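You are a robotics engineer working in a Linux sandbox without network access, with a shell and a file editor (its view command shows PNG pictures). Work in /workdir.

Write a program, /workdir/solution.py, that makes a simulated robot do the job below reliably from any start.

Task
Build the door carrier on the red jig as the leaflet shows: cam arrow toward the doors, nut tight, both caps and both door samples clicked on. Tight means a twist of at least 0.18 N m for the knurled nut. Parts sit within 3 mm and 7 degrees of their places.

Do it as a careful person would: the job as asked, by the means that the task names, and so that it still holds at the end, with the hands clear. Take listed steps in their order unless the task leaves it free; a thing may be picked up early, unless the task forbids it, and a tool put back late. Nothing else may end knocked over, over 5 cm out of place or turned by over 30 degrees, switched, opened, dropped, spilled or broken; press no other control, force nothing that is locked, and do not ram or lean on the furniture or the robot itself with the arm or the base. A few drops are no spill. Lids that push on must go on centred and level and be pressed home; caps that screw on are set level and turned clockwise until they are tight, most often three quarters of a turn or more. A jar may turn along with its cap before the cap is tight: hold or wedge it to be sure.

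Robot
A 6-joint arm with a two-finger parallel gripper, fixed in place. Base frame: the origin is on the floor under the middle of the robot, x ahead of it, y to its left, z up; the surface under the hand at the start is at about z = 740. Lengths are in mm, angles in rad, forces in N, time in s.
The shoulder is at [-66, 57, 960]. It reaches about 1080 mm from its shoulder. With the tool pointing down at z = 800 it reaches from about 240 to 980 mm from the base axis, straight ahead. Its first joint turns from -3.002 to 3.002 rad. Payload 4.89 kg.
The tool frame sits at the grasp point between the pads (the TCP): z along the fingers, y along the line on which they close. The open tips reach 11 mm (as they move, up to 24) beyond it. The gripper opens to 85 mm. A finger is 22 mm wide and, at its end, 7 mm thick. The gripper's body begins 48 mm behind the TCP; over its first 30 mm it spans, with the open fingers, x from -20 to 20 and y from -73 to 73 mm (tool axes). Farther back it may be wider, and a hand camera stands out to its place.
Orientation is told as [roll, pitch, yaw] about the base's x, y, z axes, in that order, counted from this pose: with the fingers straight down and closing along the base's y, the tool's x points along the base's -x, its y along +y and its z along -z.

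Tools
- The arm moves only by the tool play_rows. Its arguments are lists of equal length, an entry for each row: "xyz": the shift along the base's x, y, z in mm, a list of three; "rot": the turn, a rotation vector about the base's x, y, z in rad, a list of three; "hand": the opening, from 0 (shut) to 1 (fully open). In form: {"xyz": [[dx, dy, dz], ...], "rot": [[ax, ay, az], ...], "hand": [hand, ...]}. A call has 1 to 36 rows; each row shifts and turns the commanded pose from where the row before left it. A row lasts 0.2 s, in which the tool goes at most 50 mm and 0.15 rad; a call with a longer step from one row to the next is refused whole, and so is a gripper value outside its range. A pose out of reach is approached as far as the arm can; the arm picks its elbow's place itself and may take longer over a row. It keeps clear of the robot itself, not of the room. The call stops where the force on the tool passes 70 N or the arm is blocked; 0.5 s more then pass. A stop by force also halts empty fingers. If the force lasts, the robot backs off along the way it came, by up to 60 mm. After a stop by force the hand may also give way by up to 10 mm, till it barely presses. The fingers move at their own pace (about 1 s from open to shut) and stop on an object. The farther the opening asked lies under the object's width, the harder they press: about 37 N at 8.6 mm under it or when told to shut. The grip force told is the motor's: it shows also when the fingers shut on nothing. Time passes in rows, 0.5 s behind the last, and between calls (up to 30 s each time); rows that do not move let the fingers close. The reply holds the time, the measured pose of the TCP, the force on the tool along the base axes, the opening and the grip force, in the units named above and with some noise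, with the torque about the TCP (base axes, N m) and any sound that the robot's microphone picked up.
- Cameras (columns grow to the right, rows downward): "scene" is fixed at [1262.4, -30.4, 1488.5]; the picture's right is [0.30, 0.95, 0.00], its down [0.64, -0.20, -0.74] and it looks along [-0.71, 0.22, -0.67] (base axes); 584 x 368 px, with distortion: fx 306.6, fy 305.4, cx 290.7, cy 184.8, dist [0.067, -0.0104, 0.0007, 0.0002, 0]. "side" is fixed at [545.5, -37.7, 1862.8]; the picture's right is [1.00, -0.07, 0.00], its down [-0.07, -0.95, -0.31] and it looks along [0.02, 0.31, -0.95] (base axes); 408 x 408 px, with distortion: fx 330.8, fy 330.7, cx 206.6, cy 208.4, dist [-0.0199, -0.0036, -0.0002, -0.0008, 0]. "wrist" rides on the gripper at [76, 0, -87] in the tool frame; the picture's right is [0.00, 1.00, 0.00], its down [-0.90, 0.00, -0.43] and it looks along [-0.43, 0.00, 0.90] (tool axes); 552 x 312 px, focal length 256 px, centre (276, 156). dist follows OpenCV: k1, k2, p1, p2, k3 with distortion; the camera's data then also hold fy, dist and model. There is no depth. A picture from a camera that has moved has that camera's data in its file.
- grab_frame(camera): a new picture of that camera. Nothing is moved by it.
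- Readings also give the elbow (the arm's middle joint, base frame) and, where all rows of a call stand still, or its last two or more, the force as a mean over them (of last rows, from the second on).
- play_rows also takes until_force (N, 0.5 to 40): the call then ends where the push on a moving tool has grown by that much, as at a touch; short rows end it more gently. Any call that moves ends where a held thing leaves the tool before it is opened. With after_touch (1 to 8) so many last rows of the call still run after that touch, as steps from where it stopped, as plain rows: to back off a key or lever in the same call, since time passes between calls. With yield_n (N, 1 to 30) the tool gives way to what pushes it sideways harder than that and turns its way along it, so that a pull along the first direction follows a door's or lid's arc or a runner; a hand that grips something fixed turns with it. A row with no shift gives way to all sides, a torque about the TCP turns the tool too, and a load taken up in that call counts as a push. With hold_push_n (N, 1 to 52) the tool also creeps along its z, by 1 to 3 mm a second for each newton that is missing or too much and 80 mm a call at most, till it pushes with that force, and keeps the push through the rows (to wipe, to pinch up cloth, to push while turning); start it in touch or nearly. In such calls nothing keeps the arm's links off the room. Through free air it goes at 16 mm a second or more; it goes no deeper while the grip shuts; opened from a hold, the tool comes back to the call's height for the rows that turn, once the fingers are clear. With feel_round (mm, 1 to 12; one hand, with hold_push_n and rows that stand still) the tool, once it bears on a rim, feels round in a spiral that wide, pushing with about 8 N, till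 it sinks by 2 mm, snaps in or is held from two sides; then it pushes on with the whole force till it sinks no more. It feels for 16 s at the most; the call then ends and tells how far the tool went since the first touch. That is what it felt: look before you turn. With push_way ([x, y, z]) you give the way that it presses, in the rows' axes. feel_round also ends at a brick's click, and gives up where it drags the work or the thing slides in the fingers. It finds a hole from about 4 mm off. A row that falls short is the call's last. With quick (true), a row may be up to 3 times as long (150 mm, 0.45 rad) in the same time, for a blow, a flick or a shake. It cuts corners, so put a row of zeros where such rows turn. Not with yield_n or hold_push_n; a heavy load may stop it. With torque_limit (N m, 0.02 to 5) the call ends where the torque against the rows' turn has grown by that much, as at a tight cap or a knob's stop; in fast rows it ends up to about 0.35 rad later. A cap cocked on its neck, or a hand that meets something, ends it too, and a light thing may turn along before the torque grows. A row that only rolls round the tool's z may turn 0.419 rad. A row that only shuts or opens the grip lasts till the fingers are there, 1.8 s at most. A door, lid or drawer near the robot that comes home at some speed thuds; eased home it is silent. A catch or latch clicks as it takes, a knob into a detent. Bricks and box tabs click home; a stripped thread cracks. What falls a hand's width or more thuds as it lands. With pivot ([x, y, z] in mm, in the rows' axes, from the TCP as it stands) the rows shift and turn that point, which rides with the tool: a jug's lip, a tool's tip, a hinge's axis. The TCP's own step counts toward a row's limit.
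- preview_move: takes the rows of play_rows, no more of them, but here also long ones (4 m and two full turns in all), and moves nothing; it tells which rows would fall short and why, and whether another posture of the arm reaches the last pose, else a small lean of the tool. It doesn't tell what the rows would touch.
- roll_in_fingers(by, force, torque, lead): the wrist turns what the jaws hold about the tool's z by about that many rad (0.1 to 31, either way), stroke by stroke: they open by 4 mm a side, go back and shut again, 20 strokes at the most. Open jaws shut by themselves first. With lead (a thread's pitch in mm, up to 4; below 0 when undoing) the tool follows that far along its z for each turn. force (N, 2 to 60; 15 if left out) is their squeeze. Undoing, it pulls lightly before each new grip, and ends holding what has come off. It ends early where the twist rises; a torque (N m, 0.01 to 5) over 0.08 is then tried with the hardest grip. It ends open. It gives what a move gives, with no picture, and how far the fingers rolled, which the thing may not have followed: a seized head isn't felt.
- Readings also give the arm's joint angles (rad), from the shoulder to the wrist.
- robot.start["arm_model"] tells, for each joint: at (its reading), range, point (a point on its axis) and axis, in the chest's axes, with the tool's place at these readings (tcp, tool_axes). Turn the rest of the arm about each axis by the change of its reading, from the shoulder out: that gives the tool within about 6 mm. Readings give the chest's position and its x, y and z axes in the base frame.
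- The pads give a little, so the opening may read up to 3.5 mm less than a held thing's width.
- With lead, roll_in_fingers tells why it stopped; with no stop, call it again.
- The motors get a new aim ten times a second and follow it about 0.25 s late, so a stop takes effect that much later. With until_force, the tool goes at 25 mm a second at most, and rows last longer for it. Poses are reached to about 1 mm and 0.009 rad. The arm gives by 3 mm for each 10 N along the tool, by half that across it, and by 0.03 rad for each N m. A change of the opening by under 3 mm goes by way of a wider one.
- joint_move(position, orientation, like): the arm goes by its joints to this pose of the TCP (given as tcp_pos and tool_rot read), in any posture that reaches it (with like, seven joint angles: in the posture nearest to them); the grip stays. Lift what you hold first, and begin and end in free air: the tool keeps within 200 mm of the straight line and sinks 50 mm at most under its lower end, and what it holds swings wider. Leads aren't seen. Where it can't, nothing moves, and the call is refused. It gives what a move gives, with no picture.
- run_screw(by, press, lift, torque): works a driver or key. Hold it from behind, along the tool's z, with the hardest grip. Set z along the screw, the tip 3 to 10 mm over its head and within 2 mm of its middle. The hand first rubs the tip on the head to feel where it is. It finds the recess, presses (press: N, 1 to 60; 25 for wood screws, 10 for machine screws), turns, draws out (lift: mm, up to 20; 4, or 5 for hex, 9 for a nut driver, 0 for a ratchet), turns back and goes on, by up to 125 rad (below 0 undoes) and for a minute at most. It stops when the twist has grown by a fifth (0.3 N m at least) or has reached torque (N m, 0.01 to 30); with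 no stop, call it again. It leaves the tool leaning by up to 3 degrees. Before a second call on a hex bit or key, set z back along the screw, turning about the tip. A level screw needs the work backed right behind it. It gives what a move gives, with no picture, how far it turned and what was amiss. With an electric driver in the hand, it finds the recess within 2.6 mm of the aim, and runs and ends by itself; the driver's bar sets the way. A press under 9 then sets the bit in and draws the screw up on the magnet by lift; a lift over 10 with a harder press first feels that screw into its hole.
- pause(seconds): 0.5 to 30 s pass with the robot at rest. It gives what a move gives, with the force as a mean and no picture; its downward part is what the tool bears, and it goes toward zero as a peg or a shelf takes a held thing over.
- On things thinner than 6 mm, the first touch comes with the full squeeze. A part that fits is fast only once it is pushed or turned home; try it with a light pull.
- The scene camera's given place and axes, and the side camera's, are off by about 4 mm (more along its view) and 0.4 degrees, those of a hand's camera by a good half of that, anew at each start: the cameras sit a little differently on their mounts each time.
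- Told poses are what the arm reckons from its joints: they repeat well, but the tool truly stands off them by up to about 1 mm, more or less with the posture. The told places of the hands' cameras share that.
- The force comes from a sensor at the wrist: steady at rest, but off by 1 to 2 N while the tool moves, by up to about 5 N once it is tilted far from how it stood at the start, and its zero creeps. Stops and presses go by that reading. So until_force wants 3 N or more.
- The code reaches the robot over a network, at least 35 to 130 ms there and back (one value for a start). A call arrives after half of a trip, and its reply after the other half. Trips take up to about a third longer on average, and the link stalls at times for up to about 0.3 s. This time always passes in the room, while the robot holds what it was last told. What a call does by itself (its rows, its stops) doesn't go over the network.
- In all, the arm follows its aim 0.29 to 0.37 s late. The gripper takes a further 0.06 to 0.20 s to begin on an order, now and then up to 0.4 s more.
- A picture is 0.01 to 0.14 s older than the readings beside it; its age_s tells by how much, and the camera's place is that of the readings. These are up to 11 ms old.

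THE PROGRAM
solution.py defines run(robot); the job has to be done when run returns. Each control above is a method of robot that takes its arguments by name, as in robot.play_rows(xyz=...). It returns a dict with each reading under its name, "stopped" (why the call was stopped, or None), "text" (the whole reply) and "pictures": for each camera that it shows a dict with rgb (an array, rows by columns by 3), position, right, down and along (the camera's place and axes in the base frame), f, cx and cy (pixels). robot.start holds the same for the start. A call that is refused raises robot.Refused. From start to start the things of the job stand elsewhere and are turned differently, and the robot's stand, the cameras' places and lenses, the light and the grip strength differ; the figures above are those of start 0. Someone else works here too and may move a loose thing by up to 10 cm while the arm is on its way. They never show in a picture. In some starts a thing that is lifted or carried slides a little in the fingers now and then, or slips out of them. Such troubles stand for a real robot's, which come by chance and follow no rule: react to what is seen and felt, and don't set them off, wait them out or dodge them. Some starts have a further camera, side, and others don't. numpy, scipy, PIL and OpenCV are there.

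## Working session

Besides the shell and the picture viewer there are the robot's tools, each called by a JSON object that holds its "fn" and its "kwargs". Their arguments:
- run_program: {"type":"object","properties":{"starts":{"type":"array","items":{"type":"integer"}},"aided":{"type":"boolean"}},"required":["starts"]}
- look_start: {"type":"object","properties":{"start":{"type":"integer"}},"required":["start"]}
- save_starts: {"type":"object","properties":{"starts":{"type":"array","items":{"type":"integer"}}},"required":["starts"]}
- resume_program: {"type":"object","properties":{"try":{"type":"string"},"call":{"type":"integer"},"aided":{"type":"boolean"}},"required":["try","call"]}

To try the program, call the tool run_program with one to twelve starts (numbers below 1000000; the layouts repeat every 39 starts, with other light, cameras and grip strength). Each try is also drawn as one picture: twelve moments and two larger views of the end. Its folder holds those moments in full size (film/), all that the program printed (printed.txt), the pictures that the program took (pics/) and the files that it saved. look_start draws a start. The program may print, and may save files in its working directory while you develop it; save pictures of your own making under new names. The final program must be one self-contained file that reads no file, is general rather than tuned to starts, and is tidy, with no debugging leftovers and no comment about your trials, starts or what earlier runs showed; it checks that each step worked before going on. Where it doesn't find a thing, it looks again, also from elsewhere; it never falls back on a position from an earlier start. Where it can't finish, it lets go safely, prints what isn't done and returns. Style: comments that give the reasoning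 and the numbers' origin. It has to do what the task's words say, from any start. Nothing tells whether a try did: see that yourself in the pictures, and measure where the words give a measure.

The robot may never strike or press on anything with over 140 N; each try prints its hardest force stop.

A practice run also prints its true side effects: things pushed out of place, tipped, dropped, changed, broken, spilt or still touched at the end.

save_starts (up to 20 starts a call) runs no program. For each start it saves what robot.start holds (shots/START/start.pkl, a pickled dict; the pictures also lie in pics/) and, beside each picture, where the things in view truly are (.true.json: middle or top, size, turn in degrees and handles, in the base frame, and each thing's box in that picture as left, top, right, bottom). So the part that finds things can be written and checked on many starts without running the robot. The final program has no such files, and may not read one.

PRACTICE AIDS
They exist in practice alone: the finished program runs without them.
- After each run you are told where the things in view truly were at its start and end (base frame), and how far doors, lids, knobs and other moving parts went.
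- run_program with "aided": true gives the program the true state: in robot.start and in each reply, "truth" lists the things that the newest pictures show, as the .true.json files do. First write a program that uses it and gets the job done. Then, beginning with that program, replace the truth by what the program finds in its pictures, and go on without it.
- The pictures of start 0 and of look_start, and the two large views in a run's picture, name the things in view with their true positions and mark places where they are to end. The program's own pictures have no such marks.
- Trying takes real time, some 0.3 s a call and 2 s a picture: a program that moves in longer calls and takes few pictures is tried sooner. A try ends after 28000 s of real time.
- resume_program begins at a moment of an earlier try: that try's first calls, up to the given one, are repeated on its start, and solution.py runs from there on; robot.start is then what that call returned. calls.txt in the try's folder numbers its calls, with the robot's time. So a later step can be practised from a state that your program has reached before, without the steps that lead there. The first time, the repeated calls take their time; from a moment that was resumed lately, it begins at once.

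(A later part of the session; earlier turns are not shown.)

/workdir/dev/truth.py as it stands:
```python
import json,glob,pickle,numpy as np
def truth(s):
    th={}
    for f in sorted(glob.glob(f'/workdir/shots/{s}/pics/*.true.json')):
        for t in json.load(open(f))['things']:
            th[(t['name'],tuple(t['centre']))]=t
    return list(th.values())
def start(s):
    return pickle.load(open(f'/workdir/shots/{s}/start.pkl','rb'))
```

```bash
cd /workdir; cat src/d_motion.py
```

```text
# ======================================================================================
# The arm: what it reaches, what stands in its way, and moving it
# ======================================================================================

DOWN = np.diag([-1.0, 1.0, -1.0])  # the tool's axes at roll = pitch = yaw = 0
FARTHEST = 1090.0  # mm from the first joint at which a hand that leans by 60 degrees still grips


class Trouble(Exception):
    """A step did not work out; whoever catches this looks again and retries, or gives up."""


TROUBLES = (Trouble, ValueError, cv2.error)  # a picture that shows next to nothing can upset a fit's arithmetic


class Kinematics:
    """Closed-form joint angles of this six-joint arm, in the elbow-up posture it starts in."""

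    def __init__(self, start):
        model = start["arm_model"]
        p, axis = np.array(model["point"]), np.array(model["axis"])
        self.foot = np.array(start["chest position"]) + p[0]
        self.upper, self.fore = (np.linalg.norm(np.cross(b - a, axis[1])) for a, b in ((p[1], p[3]), (p[3], p[4])))
        self.offset = (p[5] - p[0]) @ axis[1]
        self.link = (p[5] - p[6]) @ axis[5]
        self.hand = (np.array(model["tcp"]) - p[5]) @ axis[6]

    def solve(self, T):
        """(reach to spare in mm, turn of the first joint, of the last, points along the wrist)."""
        wrist = T[:3, 3] - self.hand * T[:3, 2] - self.foot
        r = np.hypot(*wrist[:2])
        first = np.arctan2(wrist[1], wrist[0]) - np.arcsin(min(1.0, self.offset / r))
        out, side = np.array([np.cos(first), np.sin(first), 0]), np.array([-np.sin(first), np.cos(first), 0])
        link = unit(np.cross(T[:3, 2], side))
        bend = wrist - self.link * link
        span = np.hypot(bend @ out, bend[2])
        last = np.arctan2(T[:3, 0] @ np.cross(link, T[:3, 2]), -T[:3, 0] @ link)
        # Stay off a stretched or folded elbow, the wrist's singular pose and the last joint's end.
        spare = min(self.upper + self.fore - 6 - span, bend @ out - 200,
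                    300 * (0.9 - abs(T[:3, 2] @ side)), 300 * (2.97 - abs(last)))
        end = bend - self.offset * side
        lift = np.arctan2(bend[2], bend @ out) + np.arccos(min(1.0, span / (self.upper + self.fore)))
        elbow = self.upper * (np.cos(lift) * out + np.sin(lift) * Z)
        return spare, first, last, self.foot + np.array([wrist, bend, *np.linspace(end, elbow, 5)[:4]])

    def reaches(self, T, spare=0.0):
        return self.solve(T)[0] >= spare

    def lean_and_spin(self, T):
        """The tool's lean from straight down, and its yaw counted as the joints wind it up."""
        lean = turn_between(-Z, T[:3, 2])
        spin = yaw_of(pose(turn=-lean)[:3, :3] @ T[:3, :3] @ DOWN)
        _, first, last, _ = self.solve(T)
        return np.r_[lean, first - last + wrap(spin - first + last)]

    def between(self, A, B, step=45.0, turn=0.14):
        """Poses along the straight way from A to B that do not wind the last joint past its end."""
        a, b = self.lean_and_spin(A), self.lean_and_spin(B)
        n = int(max(np.linalg.norm(B[:3, 3] - A[:3, 3]) / step,
                    (np.linalg.norm(b[:3] - a[:3]) + abs(b[3] - a[3])) / turn)) + 1
        poses = []
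        for t in np.arange(1, n + 1) / n:
            c = a + t * (b - a)
            poses.append(pose(A[:3, 3] + t * (B[:3, 3] - A[:3, 3]),
                              (pose(turn=c[:3]) @ flat(0, 0, 0, c[3]))[:3, :3] @ DOWN))
        return poses


class Thing:
    def __init__(self, kind, T):
        self.kind, self.shape, self.T = kind, SHAPES[kind], T
        self.built = False  # whether it sits in its place on the jig
        self.level = True  # whether it rests on a level face, rather than leaning on something
        self.doubtful = False  # whether it may have moved since it was measured
        self.stray = False  # whether it has fallen, or been moved by someone
        self.shunned = []  # tool poses from which gripping it failed
        self._skin_pose = self._skin = None

    @property
    def middle(self):
        return apply(self.T, self.shape.middle)

    @property
    def skin(self):
        """The shape's skin where the thing stands, the highest point first."""
        if self._skin_pose is not self.T:
            points = apply(self.T, self.shape.skin)
            self._skin_pose, self._skin = self.T, points[np.argsort(-points[:, 2])]
        return self._skin


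class World:
    """The things that have been found, as obstacles and as screens before the camera."""

    CELL, CORNER, CELLS = 5.0, np.array([-1150.0, -1300.0]), (520, 520)  # a map round the whole reach

    def __init__(self, kinematics):
        self.kinematics = kinematics
        self.table = 740.0
        self.forget()

    def forget(self):
        self.things = []
        self.seats = []  # (kind, pose) of the free seats, into which a part may fall
        self.reserved = []  # things as they will stand later; nothing is laid down there
        self.top = np.full(self.CELLS, 1e3, np.float32)  # mm inside the table's outline
        self.room = np.full(self.CELLS, 1e3, np.float32)  # mm from where a wall may stand

    def cells(self, points):
        index = np.clip(np.rint((points[..., :2] - self.CORNER) / self.CELL).astype(int), 0, self.CELLS[0] - 1)
        return index[..., 0], index[..., 1]

    def set_outline(self, points):
        """Walls may stand right at the table's edges, except on the robot's side."""
        def inside(points):
            hull = cv2.convexHull(np.transpose(self.cells(points)[::-1]).astype(np.int32))
            filled = cv2.fillConvexPoly(np.zeros(self.CELLS, np.uint8), hull, 1)
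            return self.CELL * (cv2.distanceTransform(filled, cv2.DIST_L2, 5)
                                - cv2.distanceTransform(1 - filled, cv2.DIST_L2, 5))
        self.top = inside(points)
        self.room = inside(np.r_[points[:, :2], circle(380, *self.kinematics.foot[:2])]) + 25

    def wall_near(self, points):
        """After a bump: if one of the hand's points is near the table's edge, a wall stands right there."""
        room = self.room[self.cells(points)]
        if room.min() < 90:
            i, j = self.cells(points[room.argmin()])
            apart = self.CELL * np.hypot(*(np.indices(self.CELLS) - np.reshape((i, j), (2, 1, 1))))
            self.room = self.room - (room.min() + 15) * np.exp(-(apart / 400) ** 2)

    def heights(self, margins, but=(), also=()):
        """For each margin, a map of the highest point within that distance."""
        top = np.full(self.CELLS, self.table, np.float32)
        for thing in [*self.things, *also]:
            if thing not in but:
                np.maximum.at(top, self.cells(thing.skin), thing.skin[:, 2])
        return [cv2.dilate(top, disc(margin / self.CELL)) for margin in margins]

    def lowered(self, thing):
        """Where a thing would first touch down if it fell straight."""
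        under = self.heights([9], [thing])[0][self.cells(thing.skin)]
        return shifted(thing.T, -Z * max((thing.skin[:, 2] - under).min(), 0))

    def all(self, *kinds):
        return [t for t in self.things if t.kind in kinds]

    def loose(self, *kinds):
        return [t for t in self.all(*(kinds or PARTS)) if not t.built]

    def riders(self, carrier):
        """What moves along with the jig or a board."""
        normals, offsets = carrier.shape.faces[0]
        return [t for t in self.all(*PARTS) if (carrier.kind == "jig" if t.built else
                8 < t.shape.lowest(t.T) - self.table < 40
                and (normals[:-2] @ apply(inv(carrier.T), t.middle) < offsets[:-2]).all())]

    def move(self, carrier, T):
        for rider in self.riders(carrier):
            rider.T = T @ inv(carrier.T) @ rider.T
        carrier.T = T

    def screens(self, *but):
        return [(t.shape, t.T) for t in self.things if t not in but]

    def clearance(self, T, boxes, but=(), enough=40.0):
        """The least gap (mm, `enough` at most) between the hand at T, its arm and all else."""
        half = (boxes[:, 1] - boxes[:, 0]) / 2
        centre = boxes.mean(1)
        lowest = (T[2, 3] + centre[:, 0] * T[2, 0] + centre[:, 2] * T[2, 2] - np.abs(centre[:, 1] * T[2, 1])
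                  - half @ np.abs(T[2, :3])).min()
        gap = min(enough, lowest - self.table)
        joints = self.kinematics.solve(T)[3]
        spine = np.r_[T[:3, 3] - np.outer([0, 80, 160, 240], T[:3, 2]), joints]
        low, high = boxes[:, 0].min(0), boxes[:, 1].max(0)
        rim = apply(T, [(108, 0, -100), (-60, 0, -100), (0, 74, -50), (0, -74, -50), (0, 0, 20)])
        tips = np.array([(x, sign * y, boxes[0, 1, 2]) for x in (-11, 11) for y in boxes[0, :, 1] for sign in (-1, 1)])
        gap = min(gap, joints[:, 2].min() - 62 - self.table,
                  self.room[self.cells(rim)].min(), self.room[self.cells(joints[:2])].min() - 62)
        for thing in self.things:
            if thing in but or np.linalg.norm(spine - thing.middle, axis=1).min() > thing.shape.radius + 190:
                continue
            points = thing.skin
            points = points[:np.searchsorted(-points[:, 2], gap - lowest)]
            if not len(points):
                continue
            if points[0, 2] > joints[:, 2].min() - 62 - gap:  # the wrist's bodies are 62 mm round
                gap = min(gap, cdist(joints, points).min() - 62)
            if np.linalg.norm(T[:3, 3] - thing.middle) < thing.shape.radius + 60:  # corners slip between skin points
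                gap = min(gap, -thing.shape.depth_inside(apply(inv(thing.T) @ T, tips)).max())
            local = T[:3, :3].T @ (points - T[:3, 3]).T
            local[1] = np.abs(local[1])
            for axis in (1, 0, 2):
                local = local.compress((local[axis] > low[axis] - enough) & (local[axis] < high[axis] + enough), axis=1)
            if local.size:
                out = np.abs(local[:, None] - centre.T[..., None]) - half.T[..., None]
                gap = min(gap, (np.sqrt((np.maximum(out, 0) ** 2).sum(0)) + np.minimum(out.max(0), 0)).min())
        return gap


class Hand:
    """Sends the rows, keeps track of the commanded pose and knows what the fingers hold."""

    def __init__(self, robot, world):
        self.robot, self.world, self.kinematics = robot, world, world.kinematics
        self.camera = Camera()
        self.held = self.grip = self.width = None  # the thing in the fingers, its pose in the tool frame, its width
        self.heard = ""  # the sounds since this was last emptied
        self._read(robot.start)
        self.aim, self.asked = self.T, min(self.opening, FULL_OPENING)

    def _read(self, reply):
        self.reply = reply
        self.T = pose(reply["tcp_pos"], Rotation.from_euler("xyz", reply["tool_rot"]).as_matrix() @ DOWN)
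        self.opening, self.force = reply["opening"], np.array(reply["contact_force"])
        self.heard += str(reply.get("heard") or "")
        if self.held:
            self.held.T = self.T @ self.grip

    def call(self, control, **arguments):
        """One control of the robot after which the commanded pose is known only as measured."""
        try:
            self._read(getattr(self.robot, control)(**arguments))
        except self.robot.Refused as refusal:
            raise Trouble(f"{control} was refused: {refusal}")
        self.aim = self.T
        if self.held and ("left the tool" in (self.reply["stopped"] or "") or self.opening < self.width - 6):
            dropped, self.held = self.held, None
            dropped.T, dropped.stray = self.world.lowered(dropped), True
            raise Trouble(f"the {dropped.kind} slipped out of the fingers")
        return self.reply

    def play(self, poses, opening=None, **manner):
        """Go through the poses, a row each. Returns why the robot stopped early, if it did."""
        if opening is not None:
            self.asked = float(np.clip(opening, 0, FULL_OPENING))
        for k in range(0, len(poses), 36):
            chain = [self.aim, *poses[k:k + 36]]
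            self.call("play_rows", xyz=[(b[:3, 3] - a[:3, 3]).tolist() for a, b in zip(chain, chain[1:])],
                      rot=[rotvec(b[:3, :3] @ a[:3, :3].T).tolist() for a, b in zip(chain, chain[1:])],
                      hand=[self.asked / FULL_OPENING] * (len(chain) - 1), **manner)
            if self.reply["stopped"]:
                return self.reply["stopped"]
            if not set(manner) - {"until_force"} and np.linalg.norm(self.T[:3, 3] - chain[-1][:3, 3]) < 15:
                self.aim = chain[-1]
        return None

    def line(self, T, step=45.0, opening=None, **manner):
        return self.play(self.kinematics.between(self.aim, T, step), opening, **manner)

    def settle(self, goal):
        """Bring the measured pose as near to a close goal as the robot can.

        Its aim moves in whole steps of 1 mm and 0.009 rad, so whole steps are asked for.
        """
        for _ in range(3):
            shift = np.round(goal[:3, 3] - self.T[:3, 3])
            turn = np.round(rotvec(goal[:3, :3] @ self.T[:3, :3].T) / 0.009) * 0.009
            if np.abs(goal[:3, 3] - self.T[:3, 3]).max() < 0.62 and np.abs(rotvec(goal @ inv(self.T))).max() < 0.0055:
                break
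            if self.line(nudged(self.aim, np.r_[shift, turn], self.aim[:3, 3], np.eye(3)), 25):
                raise Trouble(f"the hand was stopped: {self.reply['stopped']}")

    def touch(self, shift, force=6.0):
        """Move straight until the push has grown by `force`. Returns whether it did."""
        return bool(self.line(shifted(self.aim, shift), max(2.0, np.linalg.norm(shift) / 30), until_force=force))

    def set_opening(self, opening):
        self.play([self.aim], opening)

    def rise(self, height):
        """Go straight up to that height over the table, or as near to it as the arm reaches."""
        for z in np.arange(self.world.table + height, self.aim[2, 3], -20):
            above = shifted(self.aim, Z * (z - self.aim[2, 3]))
            if self.kinematics.reaches(above):
                return self.line(above, 30)

    def boxes(self, opening=None):
        """The hand's boxes, and those round the solids of what it holds."""
        boxes = list(hand_boxes(self.opening if opening is None else max(opening, self.opening),
                                self.opening if opening is None else min(opening, self.opening)))
        for solid in self.held.shape.solids if self.held else ():
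            p = apply(self.grip, solid.reshape(-1, 3))
            boxes.append([(p[:, 0].min(), -9, p[:, 2].min()), (p[:, 0].max(), np.abs(p[:, 1]).max(), p[:, 2].max())])
        return np.array(boxes)

    def gap(self, T, opening=None, enough=40.0):
        return self.world.clearance(T, self.boxes(opening), [self.held], enough)

    def outside(self, opening):
        """Points on the hand and on what it holds (tool frame), about 12 mm apart."""
        points = [hand_skin(round(max(opening, self.opening)), round(min(opening, self.opening)))]
        if self.held:
            skin = self.held.shape.skin
            points.append(apply(self.grip, skin[np.unique(np.round(skin / 8), axis=0, return_index=True)[1]]))
        return np.concatenate(points)

    def route(self, goal, opening):
        """Poses along the best of some bowed ways to the goal, each no higher than it must be.

        A way keeps 22 mm clear, and 8 mm near its ends; it leaves and reaches them upright.
        A load is kept low and away from the table's edge, lest a slip send it to the floor.
        """
        world, kinematics, start = self.world, self.kinematics, self.aim
        tight, wide, wider = world.heights((9, 24, 75), [self.held])
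        wide = np.maximum(wide, world.table + 14)  # a small part may lie where none was seen
        outside = self.outside(opening)
        straight = [start] + kinematics.between(start, goal, 14, 0.07)
        t = np.linspace(0, 1, len(straight))
        across = unit(np.cross(Z, goal[:3, 3] - start[:3, 3] + X * 1e-3))
        length = np.linalg.norm((goal - start)[:2, 3])

        def reached(T):
            inward = unit((kinematics.foot - T[:3, 3]) * (1, 1, 0))
            near = np.linalg.norm((kinematics.foot - T[:3, 3])[:2]) < 500
            for shift in np.arange(0, 130, 10) * (-1 if near else 1):
                if kinematics.reaches(shifted(T, inward * shift), -3):
                    return shifted(T, inward * shift)

        def room(T):
            wrist = kinematics.solve(T)[3][:2]
            return min(world.room[world.cells(apply(T, outside))].min(), world.room[world.cells(wrist)].min() - 62)

        def least(T):
            from_end = min(np.linalg.norm((T - end)[:2, 3]) for end in (start, goal))
            heights, spare = (tight, 6) if from_end < 45 else (wide, 22)
            points, joints = apply(T, outside), kinematics.solve(T)[3]
            lacking = max((heights[world.cells(points)] + spare - points[:, 2]).max(),
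                          (wider[world.cells(joints)] + 66 - joints[:, 2]).max())
            return T[2, 3] + lacking + 1e3 * (room(T) < wall)

        def toll(T):
            """The cost of a mm. A part that falls tumbles about half as far as it fell, and half its own size."""
            if not self.held:
                return 1
            shape, at = self.held.shape, T @ self.grip
            high, inside = shape.lowest(at) - world.table, world.top[world.cells(apply(at, shape.centre))]
            return 1 + (high / 100) ** 2 + 40 * np.exp(-inside / (20 + 0.35 * high + 0.3 * shape.radius))

        best, wall = None, min(12, room(start) - 5, room(goal) - 5)
        bows = itertools.product((40, 80, 125, 175, 230), (0.5, 0.3, 0.7)) if self.held else [(60, 0.5), (130, 0.5), (220, 0.5)]
        for bow, peak in [(0, 0.5)] + [(side * bow, peak) for bow, peak in bows for side in SIDES]:
            if best and (abs(bow) > length + 60 or best[0] < np.hypot(length, 2 * bow) + 60):
                continue
            way = [shifted(T, across * bow * np.sin(np.interp(k, (0, peak, 1), (0, np.pi / 2, np.pi)))) for T, k in zip(straight, t)]
            for _ in range(2):  # higher up the reach is shorter
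                way = [reached(T) for T in way]
                if any(T is None for T in way):
                    break
                at = np.array([T[:3, 3] for T in way])
                along = np.r_[0, np.cumsum(np.maximum(np.linalg.norm(np.diff(at[:, :2], axis=0), axis=1), 4))]
                z = np.array([least(T) for T in way])
                z = np.maximum(z, [T[2, 3] for T in straight]) if not self.held else z
                z[[0, -1]] = np.maximum(z[[0, -1]], (start[2, 3], goal[2, 3]))
                z = (z - 0.8 * np.maximum(np.abs(along[:, None] - along) - 15, 0)).max(1)
                z = np.minimum(np.maximum.accumulate(z), np.maximum.accumulate(z[::-1])[::-1])
                way = [shifted(T, Z * (height - T[2, 3])) for T, height in zip(way, z)]
            else:
                at = np.array([T[:3, 3] for T in (start, *way, goal)])
                cost = np.linalg.norm(np.diff(at, axis=0), axis=1) @ [toll(T) for T in (*way, goal)]
                if z.max() < world.table + 520 and (best is None or cost < best[0]):
                    best = cost, way
        if best is None:
            raise Trouble("no free way for the hand")
        return best[1]

    def go(self, goal, opening=None):
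        """Travel through free air, slower with a load. The arm lags, so it rests a row at corners.

        Low down it sinks by 13 mm a row at most: a stop comes 0.3 s late, and at 3.3 N for
        each mm that leaves the 70 N of the robot's own stop under 140 N.
        """
        way = self.route(goal, self.asked if opening is None else opening)
        step = 20 if self.held else 48
        poses = []
        for leg in ([way[0]], way, [goal]):
            last = poses[-1] if poses else self.aim
            if max(np.abs(T - last).max() for T in leg) < 1e-3:
                continue
            fine = [T for a, b in zip([last, *leg], leg) for T in self.kinematics.between(a, b, 6, 0.035)]
            for T, following in zip(fine, fine[1:]):
                if (np.linalg.norm((following - last)[:3, 3]) > step
                        or last[2, 3] - following[2, 3] > 13 and following[2, 3] < self.world.table + 180
                        or np.linalg.norm(rotvec(following @ inv(last))) > 0.145):
                    poses.append(last := T)
            poses += [fine[-1]] * (1 if leg[-1] is goal else 2)
        if self.play(poses or [goal], opening):
            self.world.wall_near(apply(self.T, self.outside(self.opening)))
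            raise Trouble(f"the hand was stopped on its way: {self.reply['stopped']}")

    def come_down(self, goal, opening=None):
        """Go to a pose low among the things, the last of the way by feel: one may have been moved there."""
        above = shifted(goal, (15 if self.held else 40) * Z)
        self.go(above if self.kinematics.reaches(above) else goal, opening)
        if self.line(goal, 5, until_force=10):
            raise Trouble("the hand met something on its way down")

    def picture(self):
        picture = self.robot.grab_frame(camera="wrist")["pictures"]["wrist"]
        return View(picture, self.camera, self.opening)

    def stance(self, target, heading, tilt, distance):
        """The tool pose whose camera looks at the target, `tilt` from straight down."""
        camera = flat(*target, heading) @ pose(turn=-Y * tilt) @ pose(Z * distance, np.array([Y, X, -Z]).T)
        return camera @ inv(HAND_CAMERA)

    def look_at(self, target, distance, tilt=rad(20), heading=None, subject=None, unlike=()):
        """A picture from the handiest free pose near the wished one that shows the target, or None.

        With `unlike` (earlier views) the line of sight differs from theirs by 25 degrees or more.
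        """
        target = np.asarray(target, float)
        now = self.kinematics.lean_and_spin(self.aim)[3]
        heading = now if heading is None else heading
        probes = target + [(0, 0, 0)]
        if subject is not None:
            top = apply(subject.T, subject.shape.corners)
            probes = top[np.linspace(0, len(top) - 1, 16).astype(int)]
        screens = self.world.screens(subject, self.held)
        options = []
        for turn, t, far in itertools.product(rad(np.arange(-180, 180, 22.5)), rad([0, 12, 25, 38, 50, 62]),
                                              (1.0, 1.2, 1.5, 1.9)):
            options.append((abs(turn) * 0.5 + abs(t - tilt) * 2 + (far - 1) * 2.5, heading + turn, t, far * distance))
        best = None
        for cost, *how in sorted(options):
            if best is not None and cost > best[0]:
                break
            T = self.stance(target, *how)
            eye = apply(T, HAND_CAMERA[:3, 3])
            if any(unit(eye - target) @ unit(v.eye - target) > np.cos(rad(25)) for v in unlike):
                continue
            if not self.kinematics.reaches(T, 5) or self.gap(T, enough=19) < 18:
                continue
            cost += 6 * np.any([shape.hides(at, eye, probes) for shape, at in screens] or [[False]], axis=0).mean()
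            if best is None or cost < best[0]:
                best = cost, T
        if best is not None:
            self.go(best[1])
            return self.picture()
```

```bash
cd /workdir; cat dev/restall.py; cat dev/dry.py; cat dev/lab.py
```

```text
"""every rest of every kind, on a free spot: can it be brought to its seat?"""
from dry import *
import dry
def case(s,k,ri,rng):
    r,j=setup(s);W=j.world
    for t in W.things: t.doubtful=False
    sh=j.planner.push(j.steps[-1:])
    if sh: W.move(j.scout.jig,shifted(j.scout.jig.T,sh[0]))
    for st in j.steps[:k]:
        t=min(W.loose(st.kind),key=lambda t:np.linalg.norm(t.middle-st.seat()[:3,3]));t.T=st.seat();t.built=True;st.part=t
    st=j.steps[k];t=W.loose(st.kind)[0]
    for o in W.loose(st.kind)[1:]: o.built=True
    x,y=j.planner.free_spots(t)[0];t.T=t.shape.lying(flat(0,0,0,rng.random()*7)@rests(t.kind)[ri],x,y,740);t.level=True
    return r,j,st,t
if __name__=='__main__':
  s=int(sys.argv[1]);rng=np.random.default_rng(s)
  for k in eval(sys.argv[2]):
    kind=leaflet_steps(None)[k].kind
    for ri,R in enumerate(rests(kind)):
        if ri==0: continue
        OUT.clear();t0=time.time();r,j,st,t=case(s,k,ri,rng)
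        try: j.put_on(st)
        except Trouble as e: OUT.append('TROUBLE %s'%str(e)[:20])
        print(kind,R[2,:3].round(1),'; '.join(o.replace(kind+' ','').replace('>table ','>') for o in OUT[:8]),OUT[-1] if len(OUT)>8 else '',r.worst or '','| cpu%d'%(time.time()-t0),flush=True)
"""logic test: kinematic robot, perception replaced by the truth"""
import lib
from aid import *
import truth as tr
WORLDS=pickle.load(open('/workdir/dev/worlds.pkl','rb'))
class Dry:
    class Refused(Exception): pass
    def __init__(s,n):
        s.start=dict(tr.start(n));s.T=pose(s.start['tcp_pos'],DOWN);s.t=0;s.op=85.;s.worst={};s.where=''
    def reply(s,stopped=None,heard=None):
        return dict(stopped=stopped,heard=heard,text='',time=s.t,tcp_pos=list(s.T[:3,3]),tool_rot=list(Rotation.from_matrix(s.T[:3,:3]@DOWN).as_euler('xyz')),contact_force=[0,0,0],moment=[0,0,0],opening=s.op,finger_force=0)
    def play_rows(s,xyz,rot,hand,**k):
        assert len(xyz)<=36
        H=s.job.hand;W=H.world;st=[f.name for f in traceback.extract_stack()];where=[n for n in st if n in('pick','take_hold','lay_down','line_up','insert','push_home','tighten','make_room','put_on','look_at','stand_clear')][-1]
        op=85*hand[-1]
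        if where=='take_hold' and st[-4]=='set_opening' and 'let_go' not in st: s.op=op+12 if op else 11.8
        elif not H.held: s.op=op
        for d,w in zip(xyz,rot):
            assert np.linalg.norm(d)<=50 and np.linalg.norm(w)<=.15,(d,w)
            s.T=pose(s.T[:3,3]+d,pose(turn=w)[:3,:3]@s.T[:3,:3]);s.t+=max(.2,np.linalg.norm(d)/25*('until_force' in k))
            if W.kinematics.solve(s.T)[0]<-6: s.worst['reach '+where]=W.kinematics.solve(s.T)[0]
            if 'go' in st:
                g=W.clearance(s.T,hand_boxes(s.op),[H.held],5)
                if H.held: g=min([g]+[gap_between(H.held.shape,s.T@H.grip,t) for t in W.things if t is not H.held and np.linalg.norm(t.middle-s.T[:3,3])<t.shape.radius+H.held.shape.radius+60])
                if g<0: s.worst[where+str(H.held and H.held.kind)]=round(g,1)
        s.t+=.7
        if where=='push_home' and 'touch' in st: s.T=shifted(s.T,-unit(np.array(xyz[0]))*(11.5 if H.held.kind=='nut' else 3));return s.reply('touch','snap')
        if where=='lay_down' and 'touch' in st: s.T=shifted(s.T,Z*2);return s.reply('touch')
        return s.reply()
    def roll_in_fingers(s,**k):
        s.T=shifted(s.T,-8.5*Z);s.op+=8;return s.reply('rose to the torque')
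    def grab_frame(s,camera):
        C=s.T@HAND_CAMERA
        return dict(pictures={'wrist':dict(rgb=np.zeros((312,552,3),np.uint8),position=C[:3,3],right=C[:3,0],down=C[:3,1],along=C[:3,2],f=256.,cx=276.,cy=156.)})
lib.refit=lambda world,thing,views,sigma,**k: Fit(thing.T.copy(),.8,100)
def inspect(self,t):
    v=self.hand.look_at(t.middle,170,rad(25),None,t);v2=v and self.hand.look_at(t.middle,150,rad(38),None,t,[v])
    if not v2: OUT.append('NOVIEW '+t.kind)
    t.doubtful=False;return 1
Scout.inspect=inspect;Scout.refind=lambda self,t: False
_lay=Job.lay_down
def lay(self,visit=None):
    t=self.hand.held;_lay(self,visit);up=comes_to_rest(t.kind,tuple(t.T[2,:3].round(3)))
    R=pose(turn=turn_between(t.T[:3,:3]@up,Z))@t.T;t.T=t.shape.lying(R,*apply(t.T,t.shape.centre)[:2],740);t.level=True
    if t.kind in TWO_FACED and t.T[2,2]<0: t.T=t.T@pose(2*t.shape.centre,X*np.pi)
    OUT.append('>table t%.0f'%np.degrees(tilt_of(t.T)))
Job.lay_down=lay
_pick=Job.pick
def pick(self,p):
    l=np.degrees([lean_of(p.pick.T),lean_of(p.place.T)])
    if l.max()>17 or p.cost>3.2 or sys._getframe(1).f_code.co_name!='fetch': OUT.append('%s %.1f l%.0f/%.0f'%(p.thing.kind,p.cost,*l))
    _pick(self,p)
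Job.pick=pick
_push=Planner.push
def push(self,steps):
    r=_push(self,steps)
    if r: OUT.append('PUSH %.0f l%.0f left %.1f'%(np.linalg.norm(r[0]),np.degrees(lean_of(r[1])),self.crowding(steps,shifted(self.world.all('jig')[0].T,r[0]))))
    elif self.crowding(steps[:1],self.world.all('jig')[0].T)>1: OUT.append('CROWDED')
    return r
Planner.push=push
def setup(s):
    r=Dry(s);j=r.job=Job(r);W=j.world;th,top,room=WORLDS[s];W.top,W.room=top.astype(np.float32),room.astype(np.float32)
    for k,T,l in th: W.things.append(Thing(k,T.copy()));W.things[-1].level=l;W.things[-1].doubtful=SHAPES[k].radius<40
    j.scout.jig=W.all('jig')[0];j.steps=leaflet_steps(j.scout.jig)
    for k,n in PARTS.items():
        while len(W.all(k))<n: t=Thing(k,np.eye(4));t.T=flat(*j.planner.free_spots(t)[0],740);W.things.append(t)
    return r,j
OUT=[]
if __name__=='__main__':
  for s in map(int,sys.argv[1:]):
    OUT.clear();t0=time.time();r,j=setup(s)
    try:
        j.scout.find_parts(j.scout.jig.middle)
        for step in j.steps: j.put_on(step)
        j.stand_clear()
    except Trouble as e: OUT.append('TROUBLE %s @%s'%(e,j.to_do[0].name))
    except Exception: OUT.append(traceback.format_exc()[-500:])
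    print(s,'; '.join(OUT),r.worst or '','| %ds cpu%d'%(r.t,time.time()-t0),flush=True)
"""drop lab: let go of the part at a random row of its carry"""
import numpy as np,traceback,os
P=dict(arm=.5,damper=.4,cam=.6,nut=.6,bush=.35,holder=.5,cap=.4,door=.6)
def inject(G,S,LOG):
    rng=np.random.default_rng(int(S.robot.start['pictures']['wrist']['rgb'].astype(np.int64).sum()));G.Job.ATTEMPTS=4;decided=set()
    call=G.Hand.call
    def c(h,control,**a):
        fr=[f.name for f in traceback.extract_stack()]
        if control=='play_rows' and h.held and 'go' in fr and 'line_up' in fr and S.job.to_do[0].name not in decided:
            name=S.job.to_do[0].name;decided.add(name)
            if rng.random()<P[name.split()[-1]]:
                n=len(a['xyz']);k=n if rng.random()<.1 else int(rng.integers(0,n))
                z=[[0,0,0]]*3;a=dict(xyz=(a['xyz']+z)[:k+2],rot=(a['rot']+z)[:k+2],hand=a['hand'][:k]+[min(1,(h.opening+10)/85)]*2)
                a={q:v[-36:] if q=='hand' else v[:36] for q,v in a.items()}
                r=S.robot.play_rows(**a);LOG('DROP',name,'row',k,'of',n,np.array(r['tcp_pos']))
                a=dict(xyz=[[0,0,0]],rot=[[0,0,0]],hand=[h.asked/85])
        return call(h,control,**a)
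    G.Hand.call=c
    ts=G.Job.take_stock;lost=[]
    def stock(j):
        if lost: raise G.Trouble('lab: lost')
        try: ts(j)
        except G.Trouble as e:
            if 'nowhere' in str(e): lost.append(1)
            raise
    G.Job.take_stock=stock
```

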